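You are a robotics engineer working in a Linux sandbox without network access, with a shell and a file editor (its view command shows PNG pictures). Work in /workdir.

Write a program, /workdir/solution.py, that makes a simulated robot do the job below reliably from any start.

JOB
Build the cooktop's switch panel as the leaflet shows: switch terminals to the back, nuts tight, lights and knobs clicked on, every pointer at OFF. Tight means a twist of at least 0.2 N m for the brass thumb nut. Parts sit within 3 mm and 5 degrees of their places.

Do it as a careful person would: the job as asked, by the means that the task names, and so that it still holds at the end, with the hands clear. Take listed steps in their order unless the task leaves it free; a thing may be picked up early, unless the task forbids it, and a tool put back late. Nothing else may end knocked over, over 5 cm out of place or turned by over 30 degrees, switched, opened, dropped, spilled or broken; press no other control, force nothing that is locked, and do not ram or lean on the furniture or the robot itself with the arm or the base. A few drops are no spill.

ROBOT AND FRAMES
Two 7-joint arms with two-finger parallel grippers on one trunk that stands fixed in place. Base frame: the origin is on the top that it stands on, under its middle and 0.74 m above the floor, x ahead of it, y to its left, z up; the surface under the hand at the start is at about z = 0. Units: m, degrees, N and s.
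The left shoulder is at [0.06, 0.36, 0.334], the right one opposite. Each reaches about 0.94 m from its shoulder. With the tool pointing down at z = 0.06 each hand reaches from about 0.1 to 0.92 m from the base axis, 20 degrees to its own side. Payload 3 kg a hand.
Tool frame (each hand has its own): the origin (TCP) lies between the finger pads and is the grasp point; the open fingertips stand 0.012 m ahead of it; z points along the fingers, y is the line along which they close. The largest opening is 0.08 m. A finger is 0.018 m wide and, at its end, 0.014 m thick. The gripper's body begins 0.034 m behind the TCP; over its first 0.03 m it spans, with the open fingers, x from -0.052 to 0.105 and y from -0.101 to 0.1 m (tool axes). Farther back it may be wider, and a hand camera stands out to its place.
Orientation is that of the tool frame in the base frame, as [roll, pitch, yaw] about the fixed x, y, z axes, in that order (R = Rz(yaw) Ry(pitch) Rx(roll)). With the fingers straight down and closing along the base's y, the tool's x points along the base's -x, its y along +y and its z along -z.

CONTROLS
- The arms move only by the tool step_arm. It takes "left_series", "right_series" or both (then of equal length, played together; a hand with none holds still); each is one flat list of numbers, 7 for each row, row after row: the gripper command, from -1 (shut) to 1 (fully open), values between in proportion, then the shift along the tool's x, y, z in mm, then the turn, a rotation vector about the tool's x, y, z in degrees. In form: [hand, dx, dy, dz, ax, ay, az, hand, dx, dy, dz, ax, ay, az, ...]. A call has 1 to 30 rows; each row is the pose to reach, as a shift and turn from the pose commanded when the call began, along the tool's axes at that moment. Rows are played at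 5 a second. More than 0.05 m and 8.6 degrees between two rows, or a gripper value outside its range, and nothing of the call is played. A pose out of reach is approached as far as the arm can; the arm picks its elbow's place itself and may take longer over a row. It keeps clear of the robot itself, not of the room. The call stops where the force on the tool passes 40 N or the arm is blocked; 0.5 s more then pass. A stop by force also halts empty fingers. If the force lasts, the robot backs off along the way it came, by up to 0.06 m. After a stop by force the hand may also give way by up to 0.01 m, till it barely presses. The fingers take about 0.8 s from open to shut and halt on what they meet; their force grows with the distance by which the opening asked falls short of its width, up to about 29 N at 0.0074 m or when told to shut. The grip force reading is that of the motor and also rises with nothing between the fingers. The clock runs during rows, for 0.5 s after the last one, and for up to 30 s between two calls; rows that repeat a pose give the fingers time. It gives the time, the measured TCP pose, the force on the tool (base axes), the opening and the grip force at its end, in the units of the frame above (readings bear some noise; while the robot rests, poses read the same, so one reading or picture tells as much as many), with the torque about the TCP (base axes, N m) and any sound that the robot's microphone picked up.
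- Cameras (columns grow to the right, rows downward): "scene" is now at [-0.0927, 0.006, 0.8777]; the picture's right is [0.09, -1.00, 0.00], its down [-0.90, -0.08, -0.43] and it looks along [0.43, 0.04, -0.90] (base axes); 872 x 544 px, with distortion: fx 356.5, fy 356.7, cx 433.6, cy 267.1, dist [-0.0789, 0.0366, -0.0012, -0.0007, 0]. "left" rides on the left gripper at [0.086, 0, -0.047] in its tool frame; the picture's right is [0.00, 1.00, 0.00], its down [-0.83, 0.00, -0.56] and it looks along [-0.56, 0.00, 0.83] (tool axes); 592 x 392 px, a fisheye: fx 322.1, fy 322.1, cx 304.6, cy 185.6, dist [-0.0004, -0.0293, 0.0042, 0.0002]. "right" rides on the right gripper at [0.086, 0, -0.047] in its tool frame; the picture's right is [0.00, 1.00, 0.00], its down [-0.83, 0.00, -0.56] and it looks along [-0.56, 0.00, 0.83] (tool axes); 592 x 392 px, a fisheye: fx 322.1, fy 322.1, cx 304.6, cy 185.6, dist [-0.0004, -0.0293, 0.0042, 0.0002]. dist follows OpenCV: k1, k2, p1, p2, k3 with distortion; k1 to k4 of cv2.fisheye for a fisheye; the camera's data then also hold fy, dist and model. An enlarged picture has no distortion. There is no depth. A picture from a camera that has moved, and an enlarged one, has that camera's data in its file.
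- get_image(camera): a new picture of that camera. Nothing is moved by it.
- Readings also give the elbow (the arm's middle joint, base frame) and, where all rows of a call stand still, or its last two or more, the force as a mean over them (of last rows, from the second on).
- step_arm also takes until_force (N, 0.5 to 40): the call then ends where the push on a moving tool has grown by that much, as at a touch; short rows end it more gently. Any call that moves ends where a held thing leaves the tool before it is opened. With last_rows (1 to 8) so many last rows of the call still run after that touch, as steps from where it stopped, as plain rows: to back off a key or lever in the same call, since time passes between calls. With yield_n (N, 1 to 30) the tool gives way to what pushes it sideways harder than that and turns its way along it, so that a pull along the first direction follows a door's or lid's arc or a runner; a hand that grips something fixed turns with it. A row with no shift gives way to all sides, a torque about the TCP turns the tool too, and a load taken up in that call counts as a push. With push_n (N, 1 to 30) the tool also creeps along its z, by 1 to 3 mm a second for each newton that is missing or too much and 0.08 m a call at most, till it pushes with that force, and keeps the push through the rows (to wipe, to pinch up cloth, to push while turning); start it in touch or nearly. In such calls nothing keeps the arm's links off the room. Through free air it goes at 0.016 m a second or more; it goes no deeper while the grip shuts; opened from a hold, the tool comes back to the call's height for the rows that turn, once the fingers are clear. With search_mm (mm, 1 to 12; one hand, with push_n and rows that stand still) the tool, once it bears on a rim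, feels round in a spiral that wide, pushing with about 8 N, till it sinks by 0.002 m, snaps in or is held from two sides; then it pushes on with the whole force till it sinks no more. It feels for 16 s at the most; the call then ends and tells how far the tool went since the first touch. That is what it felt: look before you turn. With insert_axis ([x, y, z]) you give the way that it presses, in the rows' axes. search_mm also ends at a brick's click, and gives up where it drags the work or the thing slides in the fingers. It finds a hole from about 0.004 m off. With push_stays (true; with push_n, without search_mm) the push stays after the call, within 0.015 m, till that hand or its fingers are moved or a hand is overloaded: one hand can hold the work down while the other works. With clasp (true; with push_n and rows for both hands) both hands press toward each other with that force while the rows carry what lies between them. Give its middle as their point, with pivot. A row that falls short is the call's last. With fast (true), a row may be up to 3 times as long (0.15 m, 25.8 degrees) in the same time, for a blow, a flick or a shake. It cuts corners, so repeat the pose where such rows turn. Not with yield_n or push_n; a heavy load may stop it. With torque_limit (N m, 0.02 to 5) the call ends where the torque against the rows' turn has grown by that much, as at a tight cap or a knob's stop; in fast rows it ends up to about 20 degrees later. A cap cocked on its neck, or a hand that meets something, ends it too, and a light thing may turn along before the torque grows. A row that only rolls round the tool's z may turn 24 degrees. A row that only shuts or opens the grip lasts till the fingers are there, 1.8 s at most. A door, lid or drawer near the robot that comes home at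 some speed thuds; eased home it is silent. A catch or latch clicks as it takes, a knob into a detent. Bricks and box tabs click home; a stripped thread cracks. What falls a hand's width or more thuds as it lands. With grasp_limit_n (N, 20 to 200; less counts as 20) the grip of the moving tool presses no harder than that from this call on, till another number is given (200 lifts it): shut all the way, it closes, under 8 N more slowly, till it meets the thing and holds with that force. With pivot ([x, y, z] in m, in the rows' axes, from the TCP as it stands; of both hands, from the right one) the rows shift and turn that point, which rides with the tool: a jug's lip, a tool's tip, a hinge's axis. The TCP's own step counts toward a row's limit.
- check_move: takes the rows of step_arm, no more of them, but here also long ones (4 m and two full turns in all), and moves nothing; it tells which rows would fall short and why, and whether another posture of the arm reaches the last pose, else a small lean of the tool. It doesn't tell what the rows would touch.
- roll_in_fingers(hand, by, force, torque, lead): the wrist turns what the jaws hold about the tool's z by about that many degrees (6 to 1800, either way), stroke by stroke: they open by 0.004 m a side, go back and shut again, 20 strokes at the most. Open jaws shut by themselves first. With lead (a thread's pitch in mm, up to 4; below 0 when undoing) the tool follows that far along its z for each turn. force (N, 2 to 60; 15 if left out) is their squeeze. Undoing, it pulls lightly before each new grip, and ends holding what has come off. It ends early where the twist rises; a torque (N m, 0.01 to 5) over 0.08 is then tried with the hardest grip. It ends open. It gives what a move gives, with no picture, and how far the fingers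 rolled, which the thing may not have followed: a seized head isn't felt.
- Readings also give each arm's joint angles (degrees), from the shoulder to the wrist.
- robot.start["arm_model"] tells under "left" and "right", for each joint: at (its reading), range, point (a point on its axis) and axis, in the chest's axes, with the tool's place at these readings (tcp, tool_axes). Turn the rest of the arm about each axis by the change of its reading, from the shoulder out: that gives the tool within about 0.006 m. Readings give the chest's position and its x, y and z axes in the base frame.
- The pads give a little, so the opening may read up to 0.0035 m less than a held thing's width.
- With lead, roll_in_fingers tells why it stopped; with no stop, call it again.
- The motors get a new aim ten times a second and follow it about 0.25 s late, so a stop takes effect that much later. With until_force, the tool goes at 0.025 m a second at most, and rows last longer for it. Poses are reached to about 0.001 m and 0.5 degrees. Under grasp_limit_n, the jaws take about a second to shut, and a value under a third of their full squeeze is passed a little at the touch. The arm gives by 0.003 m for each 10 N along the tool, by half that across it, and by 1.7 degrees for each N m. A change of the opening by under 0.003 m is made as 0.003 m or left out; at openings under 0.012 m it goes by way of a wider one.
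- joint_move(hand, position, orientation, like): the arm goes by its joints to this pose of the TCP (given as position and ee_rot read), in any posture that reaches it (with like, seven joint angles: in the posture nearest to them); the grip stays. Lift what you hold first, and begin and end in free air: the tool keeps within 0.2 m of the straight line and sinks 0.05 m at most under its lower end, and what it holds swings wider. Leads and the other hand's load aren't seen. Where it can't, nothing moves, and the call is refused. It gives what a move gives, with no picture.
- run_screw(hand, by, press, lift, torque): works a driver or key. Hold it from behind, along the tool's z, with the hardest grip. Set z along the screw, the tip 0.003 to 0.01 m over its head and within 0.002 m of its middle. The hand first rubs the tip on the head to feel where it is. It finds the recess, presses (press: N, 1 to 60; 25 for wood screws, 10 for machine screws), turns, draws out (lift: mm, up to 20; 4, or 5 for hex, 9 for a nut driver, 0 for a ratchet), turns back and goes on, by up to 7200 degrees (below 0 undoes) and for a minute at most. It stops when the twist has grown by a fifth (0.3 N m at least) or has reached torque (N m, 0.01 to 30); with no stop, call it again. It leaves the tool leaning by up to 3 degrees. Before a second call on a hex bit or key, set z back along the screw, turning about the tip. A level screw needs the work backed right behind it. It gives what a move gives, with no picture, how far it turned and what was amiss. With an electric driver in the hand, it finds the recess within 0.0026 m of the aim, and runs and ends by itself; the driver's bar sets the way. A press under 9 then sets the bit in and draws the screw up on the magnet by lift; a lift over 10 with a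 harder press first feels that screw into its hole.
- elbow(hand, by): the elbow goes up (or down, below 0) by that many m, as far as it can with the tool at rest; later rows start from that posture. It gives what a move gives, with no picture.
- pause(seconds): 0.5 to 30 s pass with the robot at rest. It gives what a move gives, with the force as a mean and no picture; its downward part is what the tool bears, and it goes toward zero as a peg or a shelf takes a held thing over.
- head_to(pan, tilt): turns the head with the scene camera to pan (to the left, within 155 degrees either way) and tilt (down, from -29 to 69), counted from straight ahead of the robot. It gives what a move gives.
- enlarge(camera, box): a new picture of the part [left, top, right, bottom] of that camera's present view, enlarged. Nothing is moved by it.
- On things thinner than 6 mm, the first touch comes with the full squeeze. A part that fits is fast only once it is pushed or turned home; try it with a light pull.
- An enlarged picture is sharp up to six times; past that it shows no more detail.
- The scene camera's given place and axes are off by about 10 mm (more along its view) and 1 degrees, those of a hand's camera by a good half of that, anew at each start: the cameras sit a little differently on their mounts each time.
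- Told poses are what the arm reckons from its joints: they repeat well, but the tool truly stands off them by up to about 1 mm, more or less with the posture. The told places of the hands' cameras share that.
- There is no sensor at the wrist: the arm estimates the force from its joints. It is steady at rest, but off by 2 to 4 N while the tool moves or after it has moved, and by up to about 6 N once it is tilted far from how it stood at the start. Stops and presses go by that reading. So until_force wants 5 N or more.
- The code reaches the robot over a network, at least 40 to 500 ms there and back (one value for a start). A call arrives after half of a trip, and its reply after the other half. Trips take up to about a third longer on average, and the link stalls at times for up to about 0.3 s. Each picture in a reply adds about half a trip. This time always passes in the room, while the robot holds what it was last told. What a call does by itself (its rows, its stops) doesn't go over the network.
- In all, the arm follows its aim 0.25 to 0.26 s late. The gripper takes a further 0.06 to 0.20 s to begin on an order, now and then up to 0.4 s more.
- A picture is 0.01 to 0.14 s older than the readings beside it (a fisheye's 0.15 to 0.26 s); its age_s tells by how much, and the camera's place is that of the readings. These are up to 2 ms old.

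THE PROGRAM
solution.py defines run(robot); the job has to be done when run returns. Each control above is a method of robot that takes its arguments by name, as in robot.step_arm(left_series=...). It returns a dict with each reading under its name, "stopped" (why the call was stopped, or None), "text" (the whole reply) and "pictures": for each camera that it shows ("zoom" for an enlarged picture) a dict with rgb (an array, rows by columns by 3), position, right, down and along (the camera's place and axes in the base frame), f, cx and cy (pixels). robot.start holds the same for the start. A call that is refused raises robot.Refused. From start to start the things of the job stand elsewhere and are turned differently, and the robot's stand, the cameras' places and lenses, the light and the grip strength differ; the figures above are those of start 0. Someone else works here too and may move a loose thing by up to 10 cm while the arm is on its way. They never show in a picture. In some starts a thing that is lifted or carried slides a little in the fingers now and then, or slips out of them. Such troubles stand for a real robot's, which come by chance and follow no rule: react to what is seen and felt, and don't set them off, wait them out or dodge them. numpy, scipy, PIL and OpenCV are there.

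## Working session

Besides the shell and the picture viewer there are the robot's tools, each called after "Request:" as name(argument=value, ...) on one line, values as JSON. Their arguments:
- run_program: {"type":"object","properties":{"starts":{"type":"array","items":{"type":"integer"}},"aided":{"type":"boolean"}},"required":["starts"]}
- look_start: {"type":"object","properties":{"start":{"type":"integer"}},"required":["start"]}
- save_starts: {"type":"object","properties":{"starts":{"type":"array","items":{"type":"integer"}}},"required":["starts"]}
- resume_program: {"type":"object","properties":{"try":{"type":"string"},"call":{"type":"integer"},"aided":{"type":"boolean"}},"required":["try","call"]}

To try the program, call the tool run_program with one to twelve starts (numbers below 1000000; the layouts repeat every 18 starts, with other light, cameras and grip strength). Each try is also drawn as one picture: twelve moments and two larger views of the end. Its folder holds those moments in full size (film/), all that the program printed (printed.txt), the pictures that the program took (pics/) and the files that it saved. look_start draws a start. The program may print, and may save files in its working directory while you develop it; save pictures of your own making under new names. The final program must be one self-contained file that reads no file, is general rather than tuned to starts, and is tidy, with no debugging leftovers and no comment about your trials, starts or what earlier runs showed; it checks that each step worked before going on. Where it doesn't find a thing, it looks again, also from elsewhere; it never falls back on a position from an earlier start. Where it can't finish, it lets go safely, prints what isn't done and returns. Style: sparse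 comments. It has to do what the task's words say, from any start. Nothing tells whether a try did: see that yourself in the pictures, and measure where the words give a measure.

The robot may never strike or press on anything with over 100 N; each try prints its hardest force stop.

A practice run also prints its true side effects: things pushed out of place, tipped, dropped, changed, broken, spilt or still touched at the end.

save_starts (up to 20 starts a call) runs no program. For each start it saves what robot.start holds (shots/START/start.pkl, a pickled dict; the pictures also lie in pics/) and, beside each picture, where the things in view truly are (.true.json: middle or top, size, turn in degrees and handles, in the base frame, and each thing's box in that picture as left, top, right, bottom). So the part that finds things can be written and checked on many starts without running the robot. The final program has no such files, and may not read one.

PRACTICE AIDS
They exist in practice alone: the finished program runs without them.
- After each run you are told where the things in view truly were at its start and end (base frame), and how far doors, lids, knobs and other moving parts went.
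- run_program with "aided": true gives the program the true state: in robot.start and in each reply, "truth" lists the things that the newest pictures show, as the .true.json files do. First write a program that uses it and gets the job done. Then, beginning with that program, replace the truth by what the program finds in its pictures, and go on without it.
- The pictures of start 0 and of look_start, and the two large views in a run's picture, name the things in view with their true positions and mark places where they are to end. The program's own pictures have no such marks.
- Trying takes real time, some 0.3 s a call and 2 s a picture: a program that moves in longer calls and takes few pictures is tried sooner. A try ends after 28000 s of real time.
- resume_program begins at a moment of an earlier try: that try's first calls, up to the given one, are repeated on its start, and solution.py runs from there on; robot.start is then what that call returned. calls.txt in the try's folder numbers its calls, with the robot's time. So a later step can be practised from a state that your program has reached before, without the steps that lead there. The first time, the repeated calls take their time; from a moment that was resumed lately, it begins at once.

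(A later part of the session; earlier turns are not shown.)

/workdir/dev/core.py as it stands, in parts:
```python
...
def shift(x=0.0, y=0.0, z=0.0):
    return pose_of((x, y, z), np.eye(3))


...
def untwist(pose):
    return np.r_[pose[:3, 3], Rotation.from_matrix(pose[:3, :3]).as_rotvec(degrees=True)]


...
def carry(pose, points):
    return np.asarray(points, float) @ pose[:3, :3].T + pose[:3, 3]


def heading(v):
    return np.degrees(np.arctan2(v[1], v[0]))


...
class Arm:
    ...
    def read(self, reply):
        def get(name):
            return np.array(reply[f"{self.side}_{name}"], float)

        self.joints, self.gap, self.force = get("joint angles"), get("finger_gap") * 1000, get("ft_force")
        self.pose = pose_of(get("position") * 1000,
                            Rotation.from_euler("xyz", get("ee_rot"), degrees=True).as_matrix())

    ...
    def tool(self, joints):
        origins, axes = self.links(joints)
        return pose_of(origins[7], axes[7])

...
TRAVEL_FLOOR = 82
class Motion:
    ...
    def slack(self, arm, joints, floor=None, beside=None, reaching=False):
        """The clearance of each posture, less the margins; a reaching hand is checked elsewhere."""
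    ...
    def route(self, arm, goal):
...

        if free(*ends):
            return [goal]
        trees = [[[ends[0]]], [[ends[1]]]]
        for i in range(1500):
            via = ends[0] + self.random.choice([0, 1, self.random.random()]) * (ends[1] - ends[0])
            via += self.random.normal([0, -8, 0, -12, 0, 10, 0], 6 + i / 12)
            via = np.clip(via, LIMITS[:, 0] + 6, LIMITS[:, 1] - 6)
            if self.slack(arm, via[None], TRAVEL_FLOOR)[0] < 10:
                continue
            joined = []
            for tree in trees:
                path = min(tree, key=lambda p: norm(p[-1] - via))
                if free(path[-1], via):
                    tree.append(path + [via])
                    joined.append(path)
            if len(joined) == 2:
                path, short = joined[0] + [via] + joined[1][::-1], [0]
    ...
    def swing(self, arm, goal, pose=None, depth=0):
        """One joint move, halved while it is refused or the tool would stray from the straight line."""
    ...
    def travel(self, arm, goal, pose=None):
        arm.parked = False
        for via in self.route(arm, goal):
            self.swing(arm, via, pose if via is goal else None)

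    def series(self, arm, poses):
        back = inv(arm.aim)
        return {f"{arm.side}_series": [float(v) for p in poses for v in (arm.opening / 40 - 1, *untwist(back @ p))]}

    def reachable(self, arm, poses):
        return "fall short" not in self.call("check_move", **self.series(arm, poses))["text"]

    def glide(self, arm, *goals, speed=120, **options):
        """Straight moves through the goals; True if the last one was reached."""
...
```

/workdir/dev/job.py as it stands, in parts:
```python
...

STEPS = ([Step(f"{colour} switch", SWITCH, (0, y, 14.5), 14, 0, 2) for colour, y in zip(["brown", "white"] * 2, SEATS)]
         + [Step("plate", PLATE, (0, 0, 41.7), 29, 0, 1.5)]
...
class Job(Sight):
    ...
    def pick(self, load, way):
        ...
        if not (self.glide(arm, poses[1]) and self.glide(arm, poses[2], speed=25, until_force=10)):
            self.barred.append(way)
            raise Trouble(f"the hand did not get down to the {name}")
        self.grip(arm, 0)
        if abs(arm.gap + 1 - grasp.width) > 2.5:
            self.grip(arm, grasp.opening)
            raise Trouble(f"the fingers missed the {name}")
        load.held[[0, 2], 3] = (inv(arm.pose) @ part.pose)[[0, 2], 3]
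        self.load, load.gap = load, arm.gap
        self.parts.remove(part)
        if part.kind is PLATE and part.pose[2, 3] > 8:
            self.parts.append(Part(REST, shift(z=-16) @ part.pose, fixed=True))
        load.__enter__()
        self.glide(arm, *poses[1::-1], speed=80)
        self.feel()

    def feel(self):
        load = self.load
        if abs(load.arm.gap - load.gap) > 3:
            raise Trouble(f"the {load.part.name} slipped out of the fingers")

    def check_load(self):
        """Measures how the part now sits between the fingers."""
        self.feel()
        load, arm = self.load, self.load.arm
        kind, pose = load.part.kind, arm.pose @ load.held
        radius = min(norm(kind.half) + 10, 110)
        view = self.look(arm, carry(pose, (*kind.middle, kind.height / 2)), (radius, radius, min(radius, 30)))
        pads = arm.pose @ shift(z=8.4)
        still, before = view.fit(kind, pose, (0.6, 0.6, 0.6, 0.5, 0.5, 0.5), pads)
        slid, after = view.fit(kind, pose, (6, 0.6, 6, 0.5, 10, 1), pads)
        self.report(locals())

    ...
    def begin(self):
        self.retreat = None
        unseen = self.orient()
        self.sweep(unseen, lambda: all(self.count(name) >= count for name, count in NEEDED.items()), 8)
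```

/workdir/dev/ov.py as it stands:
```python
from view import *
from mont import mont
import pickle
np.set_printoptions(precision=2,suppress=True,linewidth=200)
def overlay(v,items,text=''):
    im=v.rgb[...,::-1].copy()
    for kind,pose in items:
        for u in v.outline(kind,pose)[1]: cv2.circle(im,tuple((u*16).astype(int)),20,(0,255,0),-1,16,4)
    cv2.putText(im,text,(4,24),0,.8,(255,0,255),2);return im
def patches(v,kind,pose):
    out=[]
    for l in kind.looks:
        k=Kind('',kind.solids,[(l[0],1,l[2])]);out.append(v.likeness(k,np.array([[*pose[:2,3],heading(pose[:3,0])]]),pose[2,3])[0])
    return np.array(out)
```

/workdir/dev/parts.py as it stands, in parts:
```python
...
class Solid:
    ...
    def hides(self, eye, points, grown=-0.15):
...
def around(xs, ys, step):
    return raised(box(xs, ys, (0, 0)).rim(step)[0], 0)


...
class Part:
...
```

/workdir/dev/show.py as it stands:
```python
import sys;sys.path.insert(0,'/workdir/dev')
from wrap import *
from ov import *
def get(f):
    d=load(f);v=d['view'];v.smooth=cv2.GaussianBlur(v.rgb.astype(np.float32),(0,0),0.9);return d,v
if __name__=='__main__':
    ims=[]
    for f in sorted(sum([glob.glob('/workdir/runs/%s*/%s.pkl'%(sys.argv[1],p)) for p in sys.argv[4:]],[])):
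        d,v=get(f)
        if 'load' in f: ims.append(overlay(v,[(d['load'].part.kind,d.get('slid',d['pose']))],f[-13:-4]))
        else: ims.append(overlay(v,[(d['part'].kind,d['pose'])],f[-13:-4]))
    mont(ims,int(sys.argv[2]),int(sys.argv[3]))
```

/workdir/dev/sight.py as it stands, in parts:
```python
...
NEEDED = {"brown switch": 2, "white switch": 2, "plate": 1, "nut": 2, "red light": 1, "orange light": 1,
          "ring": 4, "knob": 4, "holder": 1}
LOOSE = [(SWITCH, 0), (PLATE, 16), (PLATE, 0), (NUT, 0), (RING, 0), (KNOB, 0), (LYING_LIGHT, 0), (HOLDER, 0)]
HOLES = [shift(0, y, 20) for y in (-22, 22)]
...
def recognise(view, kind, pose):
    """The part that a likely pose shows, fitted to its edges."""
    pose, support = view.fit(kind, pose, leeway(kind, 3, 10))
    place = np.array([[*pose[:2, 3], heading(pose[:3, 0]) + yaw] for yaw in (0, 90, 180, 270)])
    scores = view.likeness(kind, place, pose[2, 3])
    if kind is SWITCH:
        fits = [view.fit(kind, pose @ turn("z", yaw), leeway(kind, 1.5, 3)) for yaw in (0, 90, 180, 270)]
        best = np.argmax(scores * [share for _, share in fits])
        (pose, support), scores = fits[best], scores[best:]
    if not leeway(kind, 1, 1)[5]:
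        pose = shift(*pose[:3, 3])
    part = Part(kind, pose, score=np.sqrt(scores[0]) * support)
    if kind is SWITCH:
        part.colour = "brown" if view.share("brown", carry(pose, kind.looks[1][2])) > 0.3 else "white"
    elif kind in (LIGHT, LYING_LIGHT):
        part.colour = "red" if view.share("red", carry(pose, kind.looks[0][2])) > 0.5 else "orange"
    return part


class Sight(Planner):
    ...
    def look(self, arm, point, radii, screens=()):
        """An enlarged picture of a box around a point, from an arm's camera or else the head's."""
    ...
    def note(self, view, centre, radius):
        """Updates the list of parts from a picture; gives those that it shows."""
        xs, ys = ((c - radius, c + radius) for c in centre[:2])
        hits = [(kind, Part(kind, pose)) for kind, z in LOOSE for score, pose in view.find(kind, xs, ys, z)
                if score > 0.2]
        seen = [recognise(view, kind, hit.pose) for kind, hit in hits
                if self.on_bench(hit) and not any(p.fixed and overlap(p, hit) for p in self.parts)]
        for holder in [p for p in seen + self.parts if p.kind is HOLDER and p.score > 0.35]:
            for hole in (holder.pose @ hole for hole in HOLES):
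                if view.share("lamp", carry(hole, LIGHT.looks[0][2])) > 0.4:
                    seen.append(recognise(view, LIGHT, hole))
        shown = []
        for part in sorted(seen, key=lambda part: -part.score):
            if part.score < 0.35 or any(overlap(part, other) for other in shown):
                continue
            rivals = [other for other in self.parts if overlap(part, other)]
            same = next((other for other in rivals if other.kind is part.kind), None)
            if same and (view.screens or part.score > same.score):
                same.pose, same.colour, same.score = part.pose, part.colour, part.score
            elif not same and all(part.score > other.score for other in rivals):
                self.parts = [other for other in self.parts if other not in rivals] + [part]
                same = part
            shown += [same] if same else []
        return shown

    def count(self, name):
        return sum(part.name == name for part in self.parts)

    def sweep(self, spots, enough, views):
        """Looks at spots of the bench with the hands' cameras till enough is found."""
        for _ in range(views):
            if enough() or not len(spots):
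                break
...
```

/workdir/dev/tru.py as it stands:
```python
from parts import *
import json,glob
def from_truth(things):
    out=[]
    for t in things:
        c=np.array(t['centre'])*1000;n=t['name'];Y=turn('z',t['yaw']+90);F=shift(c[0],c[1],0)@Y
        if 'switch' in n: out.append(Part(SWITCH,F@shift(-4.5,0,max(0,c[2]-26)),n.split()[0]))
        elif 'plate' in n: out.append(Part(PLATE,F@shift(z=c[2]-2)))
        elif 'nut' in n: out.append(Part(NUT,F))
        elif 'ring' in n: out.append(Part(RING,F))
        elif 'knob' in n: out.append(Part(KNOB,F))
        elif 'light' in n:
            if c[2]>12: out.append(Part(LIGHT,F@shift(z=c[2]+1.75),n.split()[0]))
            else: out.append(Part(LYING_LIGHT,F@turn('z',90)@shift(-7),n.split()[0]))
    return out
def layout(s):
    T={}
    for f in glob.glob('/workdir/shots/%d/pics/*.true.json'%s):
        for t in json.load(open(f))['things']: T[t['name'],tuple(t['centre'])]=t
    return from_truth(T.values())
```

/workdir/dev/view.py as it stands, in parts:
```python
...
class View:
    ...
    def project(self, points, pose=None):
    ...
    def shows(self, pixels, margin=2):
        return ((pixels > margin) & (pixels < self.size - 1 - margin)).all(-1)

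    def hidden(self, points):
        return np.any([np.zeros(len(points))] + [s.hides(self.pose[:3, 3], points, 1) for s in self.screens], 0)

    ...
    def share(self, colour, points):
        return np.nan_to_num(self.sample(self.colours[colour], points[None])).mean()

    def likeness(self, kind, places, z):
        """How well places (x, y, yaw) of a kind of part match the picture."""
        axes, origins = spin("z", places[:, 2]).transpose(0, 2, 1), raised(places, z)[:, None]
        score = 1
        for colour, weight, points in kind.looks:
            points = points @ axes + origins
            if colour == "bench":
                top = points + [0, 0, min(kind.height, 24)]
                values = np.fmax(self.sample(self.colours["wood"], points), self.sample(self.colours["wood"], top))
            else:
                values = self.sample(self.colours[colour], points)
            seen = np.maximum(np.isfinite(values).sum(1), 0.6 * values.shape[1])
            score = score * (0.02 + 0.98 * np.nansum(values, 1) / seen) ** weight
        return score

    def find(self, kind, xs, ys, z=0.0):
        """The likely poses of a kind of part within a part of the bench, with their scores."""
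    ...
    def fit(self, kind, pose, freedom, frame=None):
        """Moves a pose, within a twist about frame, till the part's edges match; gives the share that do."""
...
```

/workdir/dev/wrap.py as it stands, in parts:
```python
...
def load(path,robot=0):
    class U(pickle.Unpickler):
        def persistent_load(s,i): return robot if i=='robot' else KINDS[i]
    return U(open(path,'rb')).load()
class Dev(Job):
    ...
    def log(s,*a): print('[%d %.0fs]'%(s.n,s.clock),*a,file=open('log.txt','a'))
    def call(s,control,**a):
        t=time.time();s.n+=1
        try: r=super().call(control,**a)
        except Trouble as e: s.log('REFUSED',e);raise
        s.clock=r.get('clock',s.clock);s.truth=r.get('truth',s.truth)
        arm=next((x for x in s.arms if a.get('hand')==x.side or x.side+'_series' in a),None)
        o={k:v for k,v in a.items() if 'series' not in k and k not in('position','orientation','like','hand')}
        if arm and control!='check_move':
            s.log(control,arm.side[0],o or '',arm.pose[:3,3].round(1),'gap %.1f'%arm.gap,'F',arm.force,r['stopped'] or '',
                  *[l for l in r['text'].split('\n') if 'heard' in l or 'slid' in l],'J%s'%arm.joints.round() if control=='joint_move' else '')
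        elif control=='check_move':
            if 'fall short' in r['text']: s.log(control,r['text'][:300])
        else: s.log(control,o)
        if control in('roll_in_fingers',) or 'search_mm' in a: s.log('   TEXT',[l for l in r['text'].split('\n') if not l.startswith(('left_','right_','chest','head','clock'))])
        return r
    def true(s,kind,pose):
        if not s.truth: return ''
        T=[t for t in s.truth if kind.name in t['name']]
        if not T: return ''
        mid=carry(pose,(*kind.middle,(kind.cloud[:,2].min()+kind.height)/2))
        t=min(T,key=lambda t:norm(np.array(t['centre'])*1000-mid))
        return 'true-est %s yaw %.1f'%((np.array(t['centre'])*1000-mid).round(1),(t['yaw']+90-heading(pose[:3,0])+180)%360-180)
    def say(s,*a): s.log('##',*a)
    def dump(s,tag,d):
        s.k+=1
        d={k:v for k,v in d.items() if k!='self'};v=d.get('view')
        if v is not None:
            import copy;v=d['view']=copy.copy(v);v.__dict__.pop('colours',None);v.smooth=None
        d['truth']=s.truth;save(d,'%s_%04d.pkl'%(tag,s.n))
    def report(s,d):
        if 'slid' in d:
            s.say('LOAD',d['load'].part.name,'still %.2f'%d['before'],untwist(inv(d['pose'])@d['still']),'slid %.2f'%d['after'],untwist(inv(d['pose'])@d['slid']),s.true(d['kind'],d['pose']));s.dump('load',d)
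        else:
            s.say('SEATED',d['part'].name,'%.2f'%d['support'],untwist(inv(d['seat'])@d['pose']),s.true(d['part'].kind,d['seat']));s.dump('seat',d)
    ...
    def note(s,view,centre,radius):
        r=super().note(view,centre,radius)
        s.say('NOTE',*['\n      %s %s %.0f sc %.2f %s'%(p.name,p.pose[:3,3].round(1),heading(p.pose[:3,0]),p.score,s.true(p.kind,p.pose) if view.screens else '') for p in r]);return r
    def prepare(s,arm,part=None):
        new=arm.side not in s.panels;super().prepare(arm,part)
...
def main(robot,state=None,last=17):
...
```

```bash
cd /workdir; python - <<'E'
import re
def sub(f,a,b,n=1):
    s=open(f).read();assert a in s,(f,a);open(f,'w').write(s.replace(a,b) if n==0 else s.replace(a,b,n))
sub('dev/view.py','''    def likeness(self''','''    def tint(self, points):
        """The typical colour at points, as logarithms."""
        pixels = np.clip(self.project(points), 0, self.size - 1).astype(int)
        return np.log(np.median(self.smooth[pixels[:, 1], pixels[:, 0]], 0) + 6)

    def likeness(self''')
sub('dev/sight.py','''        part.colour = "brown" if view.share("brown", carry(pose, kind.looks[1][2])) > 0.3 else "white"
''','''        housing = np.vstack([kind.looks[1][2]] + [around((-22, 22), (-20, 20), 4) + [0, 0, z] for z in (8, 14, 20)])
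        housing = housing[~np.any([s.hides(carry(inv(pose), view.pose[:3, 3]), housing) for s in kind.solids], 0)]
        tint = view.tint(carry(pose, housing)) - view.tint(carry(pose, around((-40, 40), (-40, 40), 4)))
        part.colour = "white" if tint @ (-2, 2, 1) > 0.1 else "brown"
''')
sub('dev/sight.py','''"knob": 4, "holder": 1}''','''"knob": 4}''')
sub('dev/sight.py','''(PLATE, 16), (PLATE, 0), (NUT, 0), (RING, 0), (KNOB, 0), (LYING_LIGHT, 0), (HOLDER, 0)]''','''(PLATE, 16), (NUT, 0), (RING, 0), (KNOB, 0), (LYING_LIGHT, 0), (HOLDER, 0)]''')
sub('dev/sight.py','''        hits = [(kind, Part(kind, pose)) for kind, z in LOOSE for score, pose in view.find(kind, xs, ys, z)
                if score > 0.2]''','''        hits = [(kind, Part(kind, pose)) for kind, z in LOOSE + [(PLATE, 0)] * bool(view.screens)
                for score, pose in view.find(kind, xs, ys, z) if score > 0.2]''')
sub('dev/sight.py','''            shown += [same] if same else []
        return shown
''','''            shown += [same] if same else []
        self.parts = [part for part in self.parts if part.fixed or part in shown or not self.gone(view, part)]
        return shown

    def gone(self, view, part):
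        """Whether a hand's picture shows bare bench in place of a part."""
        points = carry(part.pose, part.kind.looks[0][2])
        return (view.screens and part.kind is not HOLDER and view.shows(view.project(points), 20).all()
                and not view.hidden(points).any() and view.share("wood", points) > 0.7)
''')
sub('dev/core.py','''            if self.slack(arm, via[None], TRAVEL_FLOOR)[0] < 10:
                continue''','''            if arm.tool(via)[2, 3] > 500 + i / 3 or self.slack(arm, via[None], TRAVEL_FLOOR)[0] < 10:
                continue''')
sub('dev/core.py','''        arm.parked = False
        for via in self.route(arm, goal):
            self.swing(arm, via, pose if via is goal else None)
''','''        arm.parked = False
        for attempt in range(3):
            routes = [self.route(arm, goal)]
            routes += [self.route(arm, goal) for _ in range(3) if len(routes[0]) > 1]
            try:
                for via in min(routes, key=lambda route: norm(np.diff([arm.joints, *route], axis=0), axis=1).sum()):
                    self.swing(arm, via, pose if via is goal else None)
                return
            except Trouble:
                if attempt == 2:
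                    raise
''')
sub('dev/job.py','(0, y, 14.5), 14, 0, 2)','(0, y, 15.1), 14, 0, 2)')
sub('dev/job.py','''        self.sweep(unseen, lambda''','''        self.sweep(unseen[unseen[:, 0] > 90], lambda''')
sub('dev/job.py','''        self.load, load.gap = load, arm.gap
''','''        self.load, load.gap = load, arm.gap
        load.seen, load.support = self.see_load(load.held, (1.5, 1, 1.5, 1, 1, 1))[1:]
''')
s=open('dev/job.py').read()
a=s.index('    def check_load');b=s.index('    def report')
s=s[:a]+'''    def see_load(self, held, freedom):
        """Fits the part's pose in the tool's frame."""
        arm, kind = self.load.arm, self.load.part.kind
        radius = min(norm(kind.half) + 10, 110)
        middle = carry(arm.pose @ held, (*kind.middle, kind.height / 2))
        view = self.look(arm, middle, (radius, radius, min(radius, 30)))
        pose, support = view.fit(kind, arm.pose @ held, freedom, arm.pose @ shift(z=8.4))
        self.report(locals())
        return view, inv(arm.pose) @ pose, support

    def check_load(self):
        """Measures how the part now sits between the fingers."""
        self.feel()
        self.see_load(self.load.seen, (6, 0.6, 6, 0.5, 10, 1))

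'''+s[b:]
open('dev/job.py','w').write(s)
sub('dev/wrap.py','''        if 'slid' in d:
            s.say('LOAD',d['load'].part.name,'still %.2f'%d['before'],untwist(inv(d['pose'])@d['still']),'slid %.2f'%d['after'],untwist(inv(d['pose'])@d['slid']),s.true(d['kind'],d['pose']));s.dump('load',d)''','''        if 'held' in d:
            a=d['arm'].pose@shift(z=8.4);d['load']=s.load
            s.say('LOAD',s.load.part.name,'%.2f'%d['support'],untwist(inv(a)@d['pose']@inv(d['arm'].pose@d['held'])@a),s.true(d['kind'],d['arm'].pose@s.load.held));s.dump('load',d)''')
sub('dev/wrap.py',"""'\\n      %s %s %.0f sc %.2f %s'%(p.name,p.pose[:3,3].round(1),heading(p.pose[:3,0]),p.score,s.true(p.kind,p.pose) if view.screens else '')""","""'| %s %s %.0f sc%.2f %s'%(p.name,p.pose[:3,3].round(),heading(p.pose[:3,0]),p.score,s.true(p.kind,p.pose) if view.screens and norm(p.spot-centre[:2])<25 else '')""")
sub('dev/wrap.py',"""r['stopped'] or '',""","""(r['stopped'] or '')[:110].replace('the force on the tool changed by as much as was asked','TOUCH').split('; the comm')[0],""")
E
cat > solution.py <<'E'
import sys; sys.path.insert(0,'/workdir/dev')
import wrap
def run(robot): wrap.main(robot)
E
```

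```text
(no output)
```

Request:
run_program(starts=[1,3], aided=true)

```text
start 1: the program crashed; ended at 287 s after 158 calls; force stops 0; side effects: none; picture: runs/030_start1/film.png
truly, at the start (base frame, m): brown burner switch middle [0.303, 0.395, 0.026], turned -88.0 degrees; white burner switch middle [0.168, 0.486, 0.026], turned -91.0 degrees; brown burner switch middle [0.388, 0.382, 0.026], turned 160.0 degrees; white burner switch middle [0.32, 0.489, 0.026], turned 11.0 degrees; dial plate middle [0.407, 0.163, 0.018], turned -90.0 degrees; dial ring middle [0.51, 0.076, 0.005], turned 110.0 degrees; dial ring middle [0.183, -0.196, 0.005], turned 68.0 degrees; dial ring middle [0.403, -0.335, 0.005], turned -95.0 degrees; dial ring middle [0.171, 0.075, 0.005], turned 140.0 degrees; brass thumb nut middle [0.279, -0.306, 0.008], turned 173.0 degrees; brass thumb nut middle [0.282, -0.214, 0.008], turned -67.0 degrees; red pilot light middle [0.513, 0.463, 0.006], turned 5.0 degrees; orange pilot light middle [0.423, 0.484, 0.007], turned 169.0 degrees; burner knob middle [0.388, -0.103, 0.012], turned -143.0 degrees; burner knob middle [0.428, -0.193, 0.012], turned -68.0 degrees; burner knob middle [0.457, -0.106, 0.012], turned 143.0 degrees
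truly, at the end (base frame, m): brown burner switch middle [0.307, 0.235, 0.041], turned -90.0 degrees; white burner switch middle [0.308, 0.168, 0.041], turned -90.0 degrees; brown burner switch middle [0.307, 0.102, 0.041], turned -90.0 degrees; white burner switch middle [0.517, 0.264, 0.015], turned 17.0 degrees; dial plate middle [0.407, 0.163, 0.018], turned -90.0 degrees; dial ring middle [0.51, 0.076, 0.005], turned 110.0 degrees; dial ring middle [0.183, -0.196, 0.005], turned 68.0 degrees; dial ring middle [0.403, -0.335, 0.005], turned -95.0 degrees; dial ring middle [0.171, 0.075, 0.005], turned 140.0 degrees; brass thumb nut middle [0.279, -0.306, 0.008], turned 173.0 degrees; brass thumb nut middle [0.282, -0.214, 0.008], turned -67.0 degrees; red pilot light middle [0.513, 0.463, 0.006], turned 5.0 degrees; orange pilot light middle [0.423, 0.484, 0.007], turned 169.0 degrees; burner knob middle [0.388, -0.103, 0.012], turned -143.0 degrees; burner knob middle [0.428, -0.193, 0.012], turned -68.0 degrees; burner knob middle [0.457, -0.106, 0.012], turned 143.0 degrees
Trying again: the white switch is not where it was.
Trying again: the white switch at -99 mm did not go in.
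Trying again: the white switch at -99 mm did not go in.
Traceback (most recent call last):
  File "/workdir/dev/job.py", line 325, in do
    return self.mount(step)
           ~~~~~~~~~~^^^^^^
  File "/workdir/dev/job.py", line 269, in mount
    self.lower(step, tool)
    ~~~~~~~~~~^^^^^^^^^^^^
  File "/workdir/dev/job.py", line 225, in lower
    raise Trouble(f"{step} did not go in")
core.Trouble: the white switch at -99 mm did not go in

During handling of the above exception, another exception occurred:

Traceback (most recent call last):
  File "solution.py", line 3, in run
    def run(robot): wrap.main(robot)
                    ~~~~~~~~~^^^^^^^
  File "/workdir/dev/wrap.py", line 76, in main
    j.do(STEPS[i]);j.checkpoint(i+1)
    ~~~~^^^^^^^^^^
  File "/workdir/dev/job.py", line 328, in do
    self.recover()
    ~~~~~~~~~~~~^^
  File "/workdir/dev/wrap.py", line 66, in recover
    s.say('RECOVER',sys.exc_info()[1]);return super().recover()
                                              ~~~~~~~~~~~~~~~^^
  File "/workdir/dev/job.py", line 301, in recover
    self.set_down()
    ~~~~~~~~~~~~~^^
  File "/workdir/dev/job.py", line 204, in set_down
    self.feel()
    ~~~~~~~~~^^
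  File "/workdir/dev/job.py", line 163, in feel
    raise Trouble(f"the {load.part.name} slipped out of the fingers")
core.Trouble: the white switch slipped out of the fingers

start 3: the program crashed; ended at 1367 s after 468 calls; force stops 0; side effects: none; picture: runs/030_start3/film.png
truly, at the start (base frame, m): brown burner switch middle [0.255, 0.149, 0.026], turned 119.0 degrees; white burner switch middle [0.226, 0.25, 0.026], turned 89.0 degrees; brown burner switch middle [0.345, 0.128, 0.026], turned -90.0 degrees; white burner switch middle [0.314, 0.264, 0.026], turned -81.0 degrees; dial plate middle [0.423, -0.165, 0.018], turned -90.0 degrees; dial ring middle [0.184, -0.421, 0.005], turned 177.0 degrees; dial ring middle [0.178, -0.222, 0.005], turned -146.0 degrees; dial ring middle [0.513, -0.231, 0.005], turned 11.0 degrees; dial ring middle [0.367, -0.49, 0.005], turned -79.0 degrees; brass thumb nut middle [0.211, -0.594, 0.008], turned -153.0 degrees; brass thumb nut middle [0.381, -0.578, 0.008], turned -12.0 degrees; red pilot light middle [0.501, 0.114, 0.018], turned 66.0 degrees; orange pilot light middle [0.404, 0.036, 0.006], turned 33.0 degrees; burner knob middle [0.39, -0.425, 0.012], turned -87.0 degrees; burner knob middle [0.31, -0.553, 0.012], turned -97.0 degrees; burner knob middle [0.468, -0.384, 0.012], turned -15.0 degrees
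truly, at the end (base frame, m): brown burner switch middle [0.307, -0.198, 0.041], turned -90.0 degrees; white burner switch middle [0.307, -0.264, 0.041], turned -90.0 degrees; brown burner switch middle [0.307, -0.066, 0.041], turned -90.0 degrees; white burner switch middle [0.307, -0.132, 0.041], turned -90.0 degrees; dial plate middle [0.302, -0.165, 0.043], turned -90.0 degrees; dial ring middle [0.184, -0.421, 0.005], turned 177.0 degrees; dial ring middle [0.178, -0.222, 0.005], turned -146.0 degrees; dial ring middle [0.513, -0.231, 0.005], turned 11.0 degrees; dial ring middle [0.367, -0.49, 0.005], turned -79.0 degrees; brass thumb nut middle [0.4, -0.666, 0.008], turned -165.0 degrees; brass thumb nut middle [0.303, -0.013, 0.052], turned 75.0 degrees; red pilot light middle [0.501, 0.114, 0.018], turned 66.0 degrees; orange pilot light middle [0.404, 0.036, 0.007], turned 33.0 degrees; burner knob middle [0.39, -0.425, 0.012], turned -87.0 degrees; burner knob middle [0.31, -0.553, 0.012], turned -97.0 degrees; burner knob middle [0.468, -0.384, 0.012], turned -15.0 degrees
A look failed: joint_move was refused: it found no way there; nothing moved.
A look failed: joint_move was refused: it found no way there; nothing moved.
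Trying again: joint_move was refused: it found no way there; nothing moved.
Trying again: the nut at +152 mm did not get tight: None.
Trying again: the nut at +152 mm did not go in.
Trying again: the nut at +152 mm did not go in.
Trying again: the nut at +152 mm did not go in.
Trying again: the nut at +152 mm did not go in.
Trying again: the nut at +152 mm did not go in.
Trying again: the nut at +152 mm did not go in.
Trying again: the nut at +152 mm did not go in.
Trying again: the nut at +152 mm did not go in.
Trying again: the nut at +152 mm did not go in.
Trying again: the nut at +152 mm did not go in.
Trying again: the nut at +152 mm did not go in.
Trying again: the nut at +152 mm did not go in.
Traceback (most recent call last):
  File "solution.py", line 3, in run
    def run(robot): wrap.main(robot)
                    ~~~~~~~~~^^^^^^^
  File "/workdir/dev/wrap.py", line 76, in main
    j.do(STEPS[i]);j.checkpoint(i+1)
    ~~~~^^^^^^^^^^
  File "/workdir/dev/job.py", line 329, in do
    raise LookupError(f"{step} could not be fitted")
LookupError: the nut at +152 mm could not be fitted
```

```bash
cd /workdir; sed -n '/CHECKPOINT 3/,$p' runs/030_start1/log.txt | cut -c1-330; python dev/show.py 030_start1 4 400 'load*'
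```

```text
[125 222s] ## CHECKPOINT 3 call 125 01:00:10
[126 225s] joint_move l  [357.2 521.7 236.2] gap 80.1 F [-1.9 -0.8 -0.4]  J[-27. -24.  -3. 156.   1.  57.   9.]
[127 225s] enlarge {'camera': 'left', 'box': [102, 0, 505, 272]}
[127 225s] ## NOTE | red light [514. 454.   0.] 99 sc0.76  | holder [463. 414.   0.] -1 sc0.66  | white switch [336. 565.   0.] 101 sc0.63  | orange light [416. 485.   0.] -13 sc0.56 
[127 225s] ## PICK white switch False left [336.18 564.78] cost 9 staging None
[128 230s] joint_move l  [337.  565.6 102.9] gap 80.1 F [-0.2 -1.3  1.9]  J[-38.  -3.   1. 166.   1.  17.  64.]
[130 230s] enlarge {'camera': 'left', 'box': [152, 0, 494, 285]}
[130 230s] ## NOTE | white switch [335. 566.   0.] 101 sc0.62 true-est [ 0.6 -0.1  0.5] yaw 0.2
[132 233s] step_arm l  [337.  565.6 102.7] gap 56.1 F [-0.4 -0.9  1.5]  
[133 234s] step_arm l  [335.6 565.9  53.3] gap 56.1 F [ 0.4 -0.5 -1. ]  
[134 236s] step_arm l {'until_force': 10} [335.7 566.1  23.1] gap 56.1 F [ 0.8 -1.7  0.5]  
[135 238s] step_arm l  [335.6 566.   23.2] gap 39.4 F [ 0.7 -1.6  0.5]  
[136 238s] enlarge {'camera': 'left', 'box': [86, 156, 524, 392]}
[136 238s] ## LOAD white switch 0.76 [ 0.04  0.44  0.22  0.11 -0.05 -0.13] true-est [ 0.2 -0.2  0.5] yaw 0.4
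[137 241s] step_arm l  [335.5 566.  102.8] gap 39.4 F [-1.5 -1.2  0.1]  
[138 242s] joint_move l  [398.1 626.2 202.4] gap 39.4 F [-0.7 -2.   0.3]  J[-36. -12.  -2. 161.   4.  12.  61.]
[139 245s] joint_move l  [303.1  35.2 117.3] gap 38.9 F [0.8 0.3 0. ]  J[ 26.   2.  27. 155.  -3.  22.  55.]
[141 245s] enlarge {'camera': 'left', 'box': [73, 175, 521, 392]}
[141 245s] ## LOAD white switch 0.60 [ 0.47 -0.34  5.25  0.36 -4.28  0.89] true-est [-1.4  0.8 -6.6] yaw 0.1
[142 248s] step_arm l  [303.2  36.2  51.7] gap 38.9 F [-1.7 -1.5  0.5]  
[143 250s] step_arm l {'until_force': 6} [303.5  36.3  46. ] gap 38.9 F [-0.7 -1.8  1.3] stopped in row 5 (left hand): TOUCH 
[144 254s] step_arm l {'push_n': 8, 'search_mm': 4, 'insert_axis': [0.0017453283658983088, 0.00174532570761188, 0.9999969538288952]} [304.7  36.4  45.3] gap 38.9 F [-2.5 -0.4  0.9] stopped in row 3 (left hand): it sank and bears again, or is held from two sides 
[144 254s]    TEXT ["left joints allow a turn about the tool's z of: [310.0, -110.0]", 'the left tool went since the first touch: [0.0012, 0.0001, -0.0002]', 'stopped in row 3 (left hand): it sank and bears again, or is held from two sides; the commanded pose is now the measured one']
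[145 260s] step_arm l {'push_n': 8, 'search_mm': 4, 'insert_axis': [-0.0, 0.0017453283658983227, 0.9999984769132875]} [304.   35.4  45.1] gap 38.9 F [-0.3 -0.3 -0.2] stopped in row 3 (left hand): it sank and bears again, or is held from two sides 
[145 260s]    TEXT ["left joints allow a turn about the tool's z of: [310.0, -110.0]", 'the left tool went since the first touch: [-0.001, -0.001, 0.0]', 'stopped in row 3 (left hand): it sank and bears again, or is held from two sides; the commanded pose is now the measured one']
[145 260s] ## RECOVER the white switch at -99 mm did not go in
[146 262s] step_arm l  [302.6  35.4 117.9] gap 38.9 F [-0.5 -0.5 -0.8]  
[147 263s] joint_move l  [303.3  35.8 117.1] gap 38.9 F [-0.8 -0.8  0.2]  J[ 25.   2.  27. 155.  -3.  22.  55.]
[149 263s] enlarge {'camera': 'left', 'box': [73, 175, 521, 392]}
[149 263s] ## LOAD white switch 0.72 [ 0.58 -0.97  6.65  0.01  0.56  0.59] true-est [-1.6  0.2 -6.4] yaw 0.0
[150 266s] step_arm l  [303.3  35.3  52.9] gap 38.9 F [-0.6  0.3  1.3]  
[151 268s] step_arm l {'until_force': 6} [303.7  36.   45.2] gap 38.9 F [-1.3 -0.7  3.2] stopped in row 6 (left hand): TOUCH 
[152 273s] step_arm l {'push_n': 8, 'search_mm': 4, 'insert_axis': [0.001745328365898309, 0.00174532570761188, 0.9999969538288953]} [304.9  36.3  45.2] gap 38.9 F [-1.5 -1.5  2.1] stopped in row 3 (left hand): it sank and bears again, or is held from two sides 
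[152 273s]    TEXT ["left joints allow a turn about the tool's z of: [310.0, -110.0]", 'the left tool went since the first touch: [0.0011, 0.0011, 0.0]', 'stopped in row 3 (left hand): it sank and bears again, or is held from two sides; the commanded pose is now the measured one']
[153 277s] step_arm l {'push_n': 8, 'search_mm': 4, 'insert_axis': [0.001745328365898309, 0.0017453257076118804, 0.9999969538288954]} [303.9  36.4  45.4] gap 38.9 F [-0.8 -2.   1.8] stopped in row 3 (left hand): it sank and bears again, or is held from two sides 
[153 277s]    TEXT ["left joints allow a turn about the tool's z of: [310.0, -110.0]", 'the left tool went since the first touch: [-0.001, 0.0002, 0.0004]', 'stopped in row 3 (left hand): it sank and bears again, or is held from two sides; the commanded pose is now the measured one']
[153 277s] ## RECOVER the white switch at -99 mm did not go in
[154 279s] step_arm l  [302.4  35.9 117.9] gap 38.9 F [-0.8  0.7 -0.5]  
[155 282s] joint_move l  [516.  227.6 151.8] gap 0.0 F [-0.6 -0.4  2.8] stopped (left hand): the held thing left the tool heard: thud J[ 31.   4. -19. 150. -54.  10.  70.]
[156 284s] joint_move l  [573.9 431.5 249. ] gap 0.0 F [-0.1 -0.3  2.2]  J[ 16.  -2. -34. 142. -91.  -1.  82.]
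[157 286s] joint_move l  [254.9 485.7 117.3] gap 0.0 F [-0.1 -1.1  0.1]  J[  47.   18.  -93.  160. -137.  -28.   95.]
```

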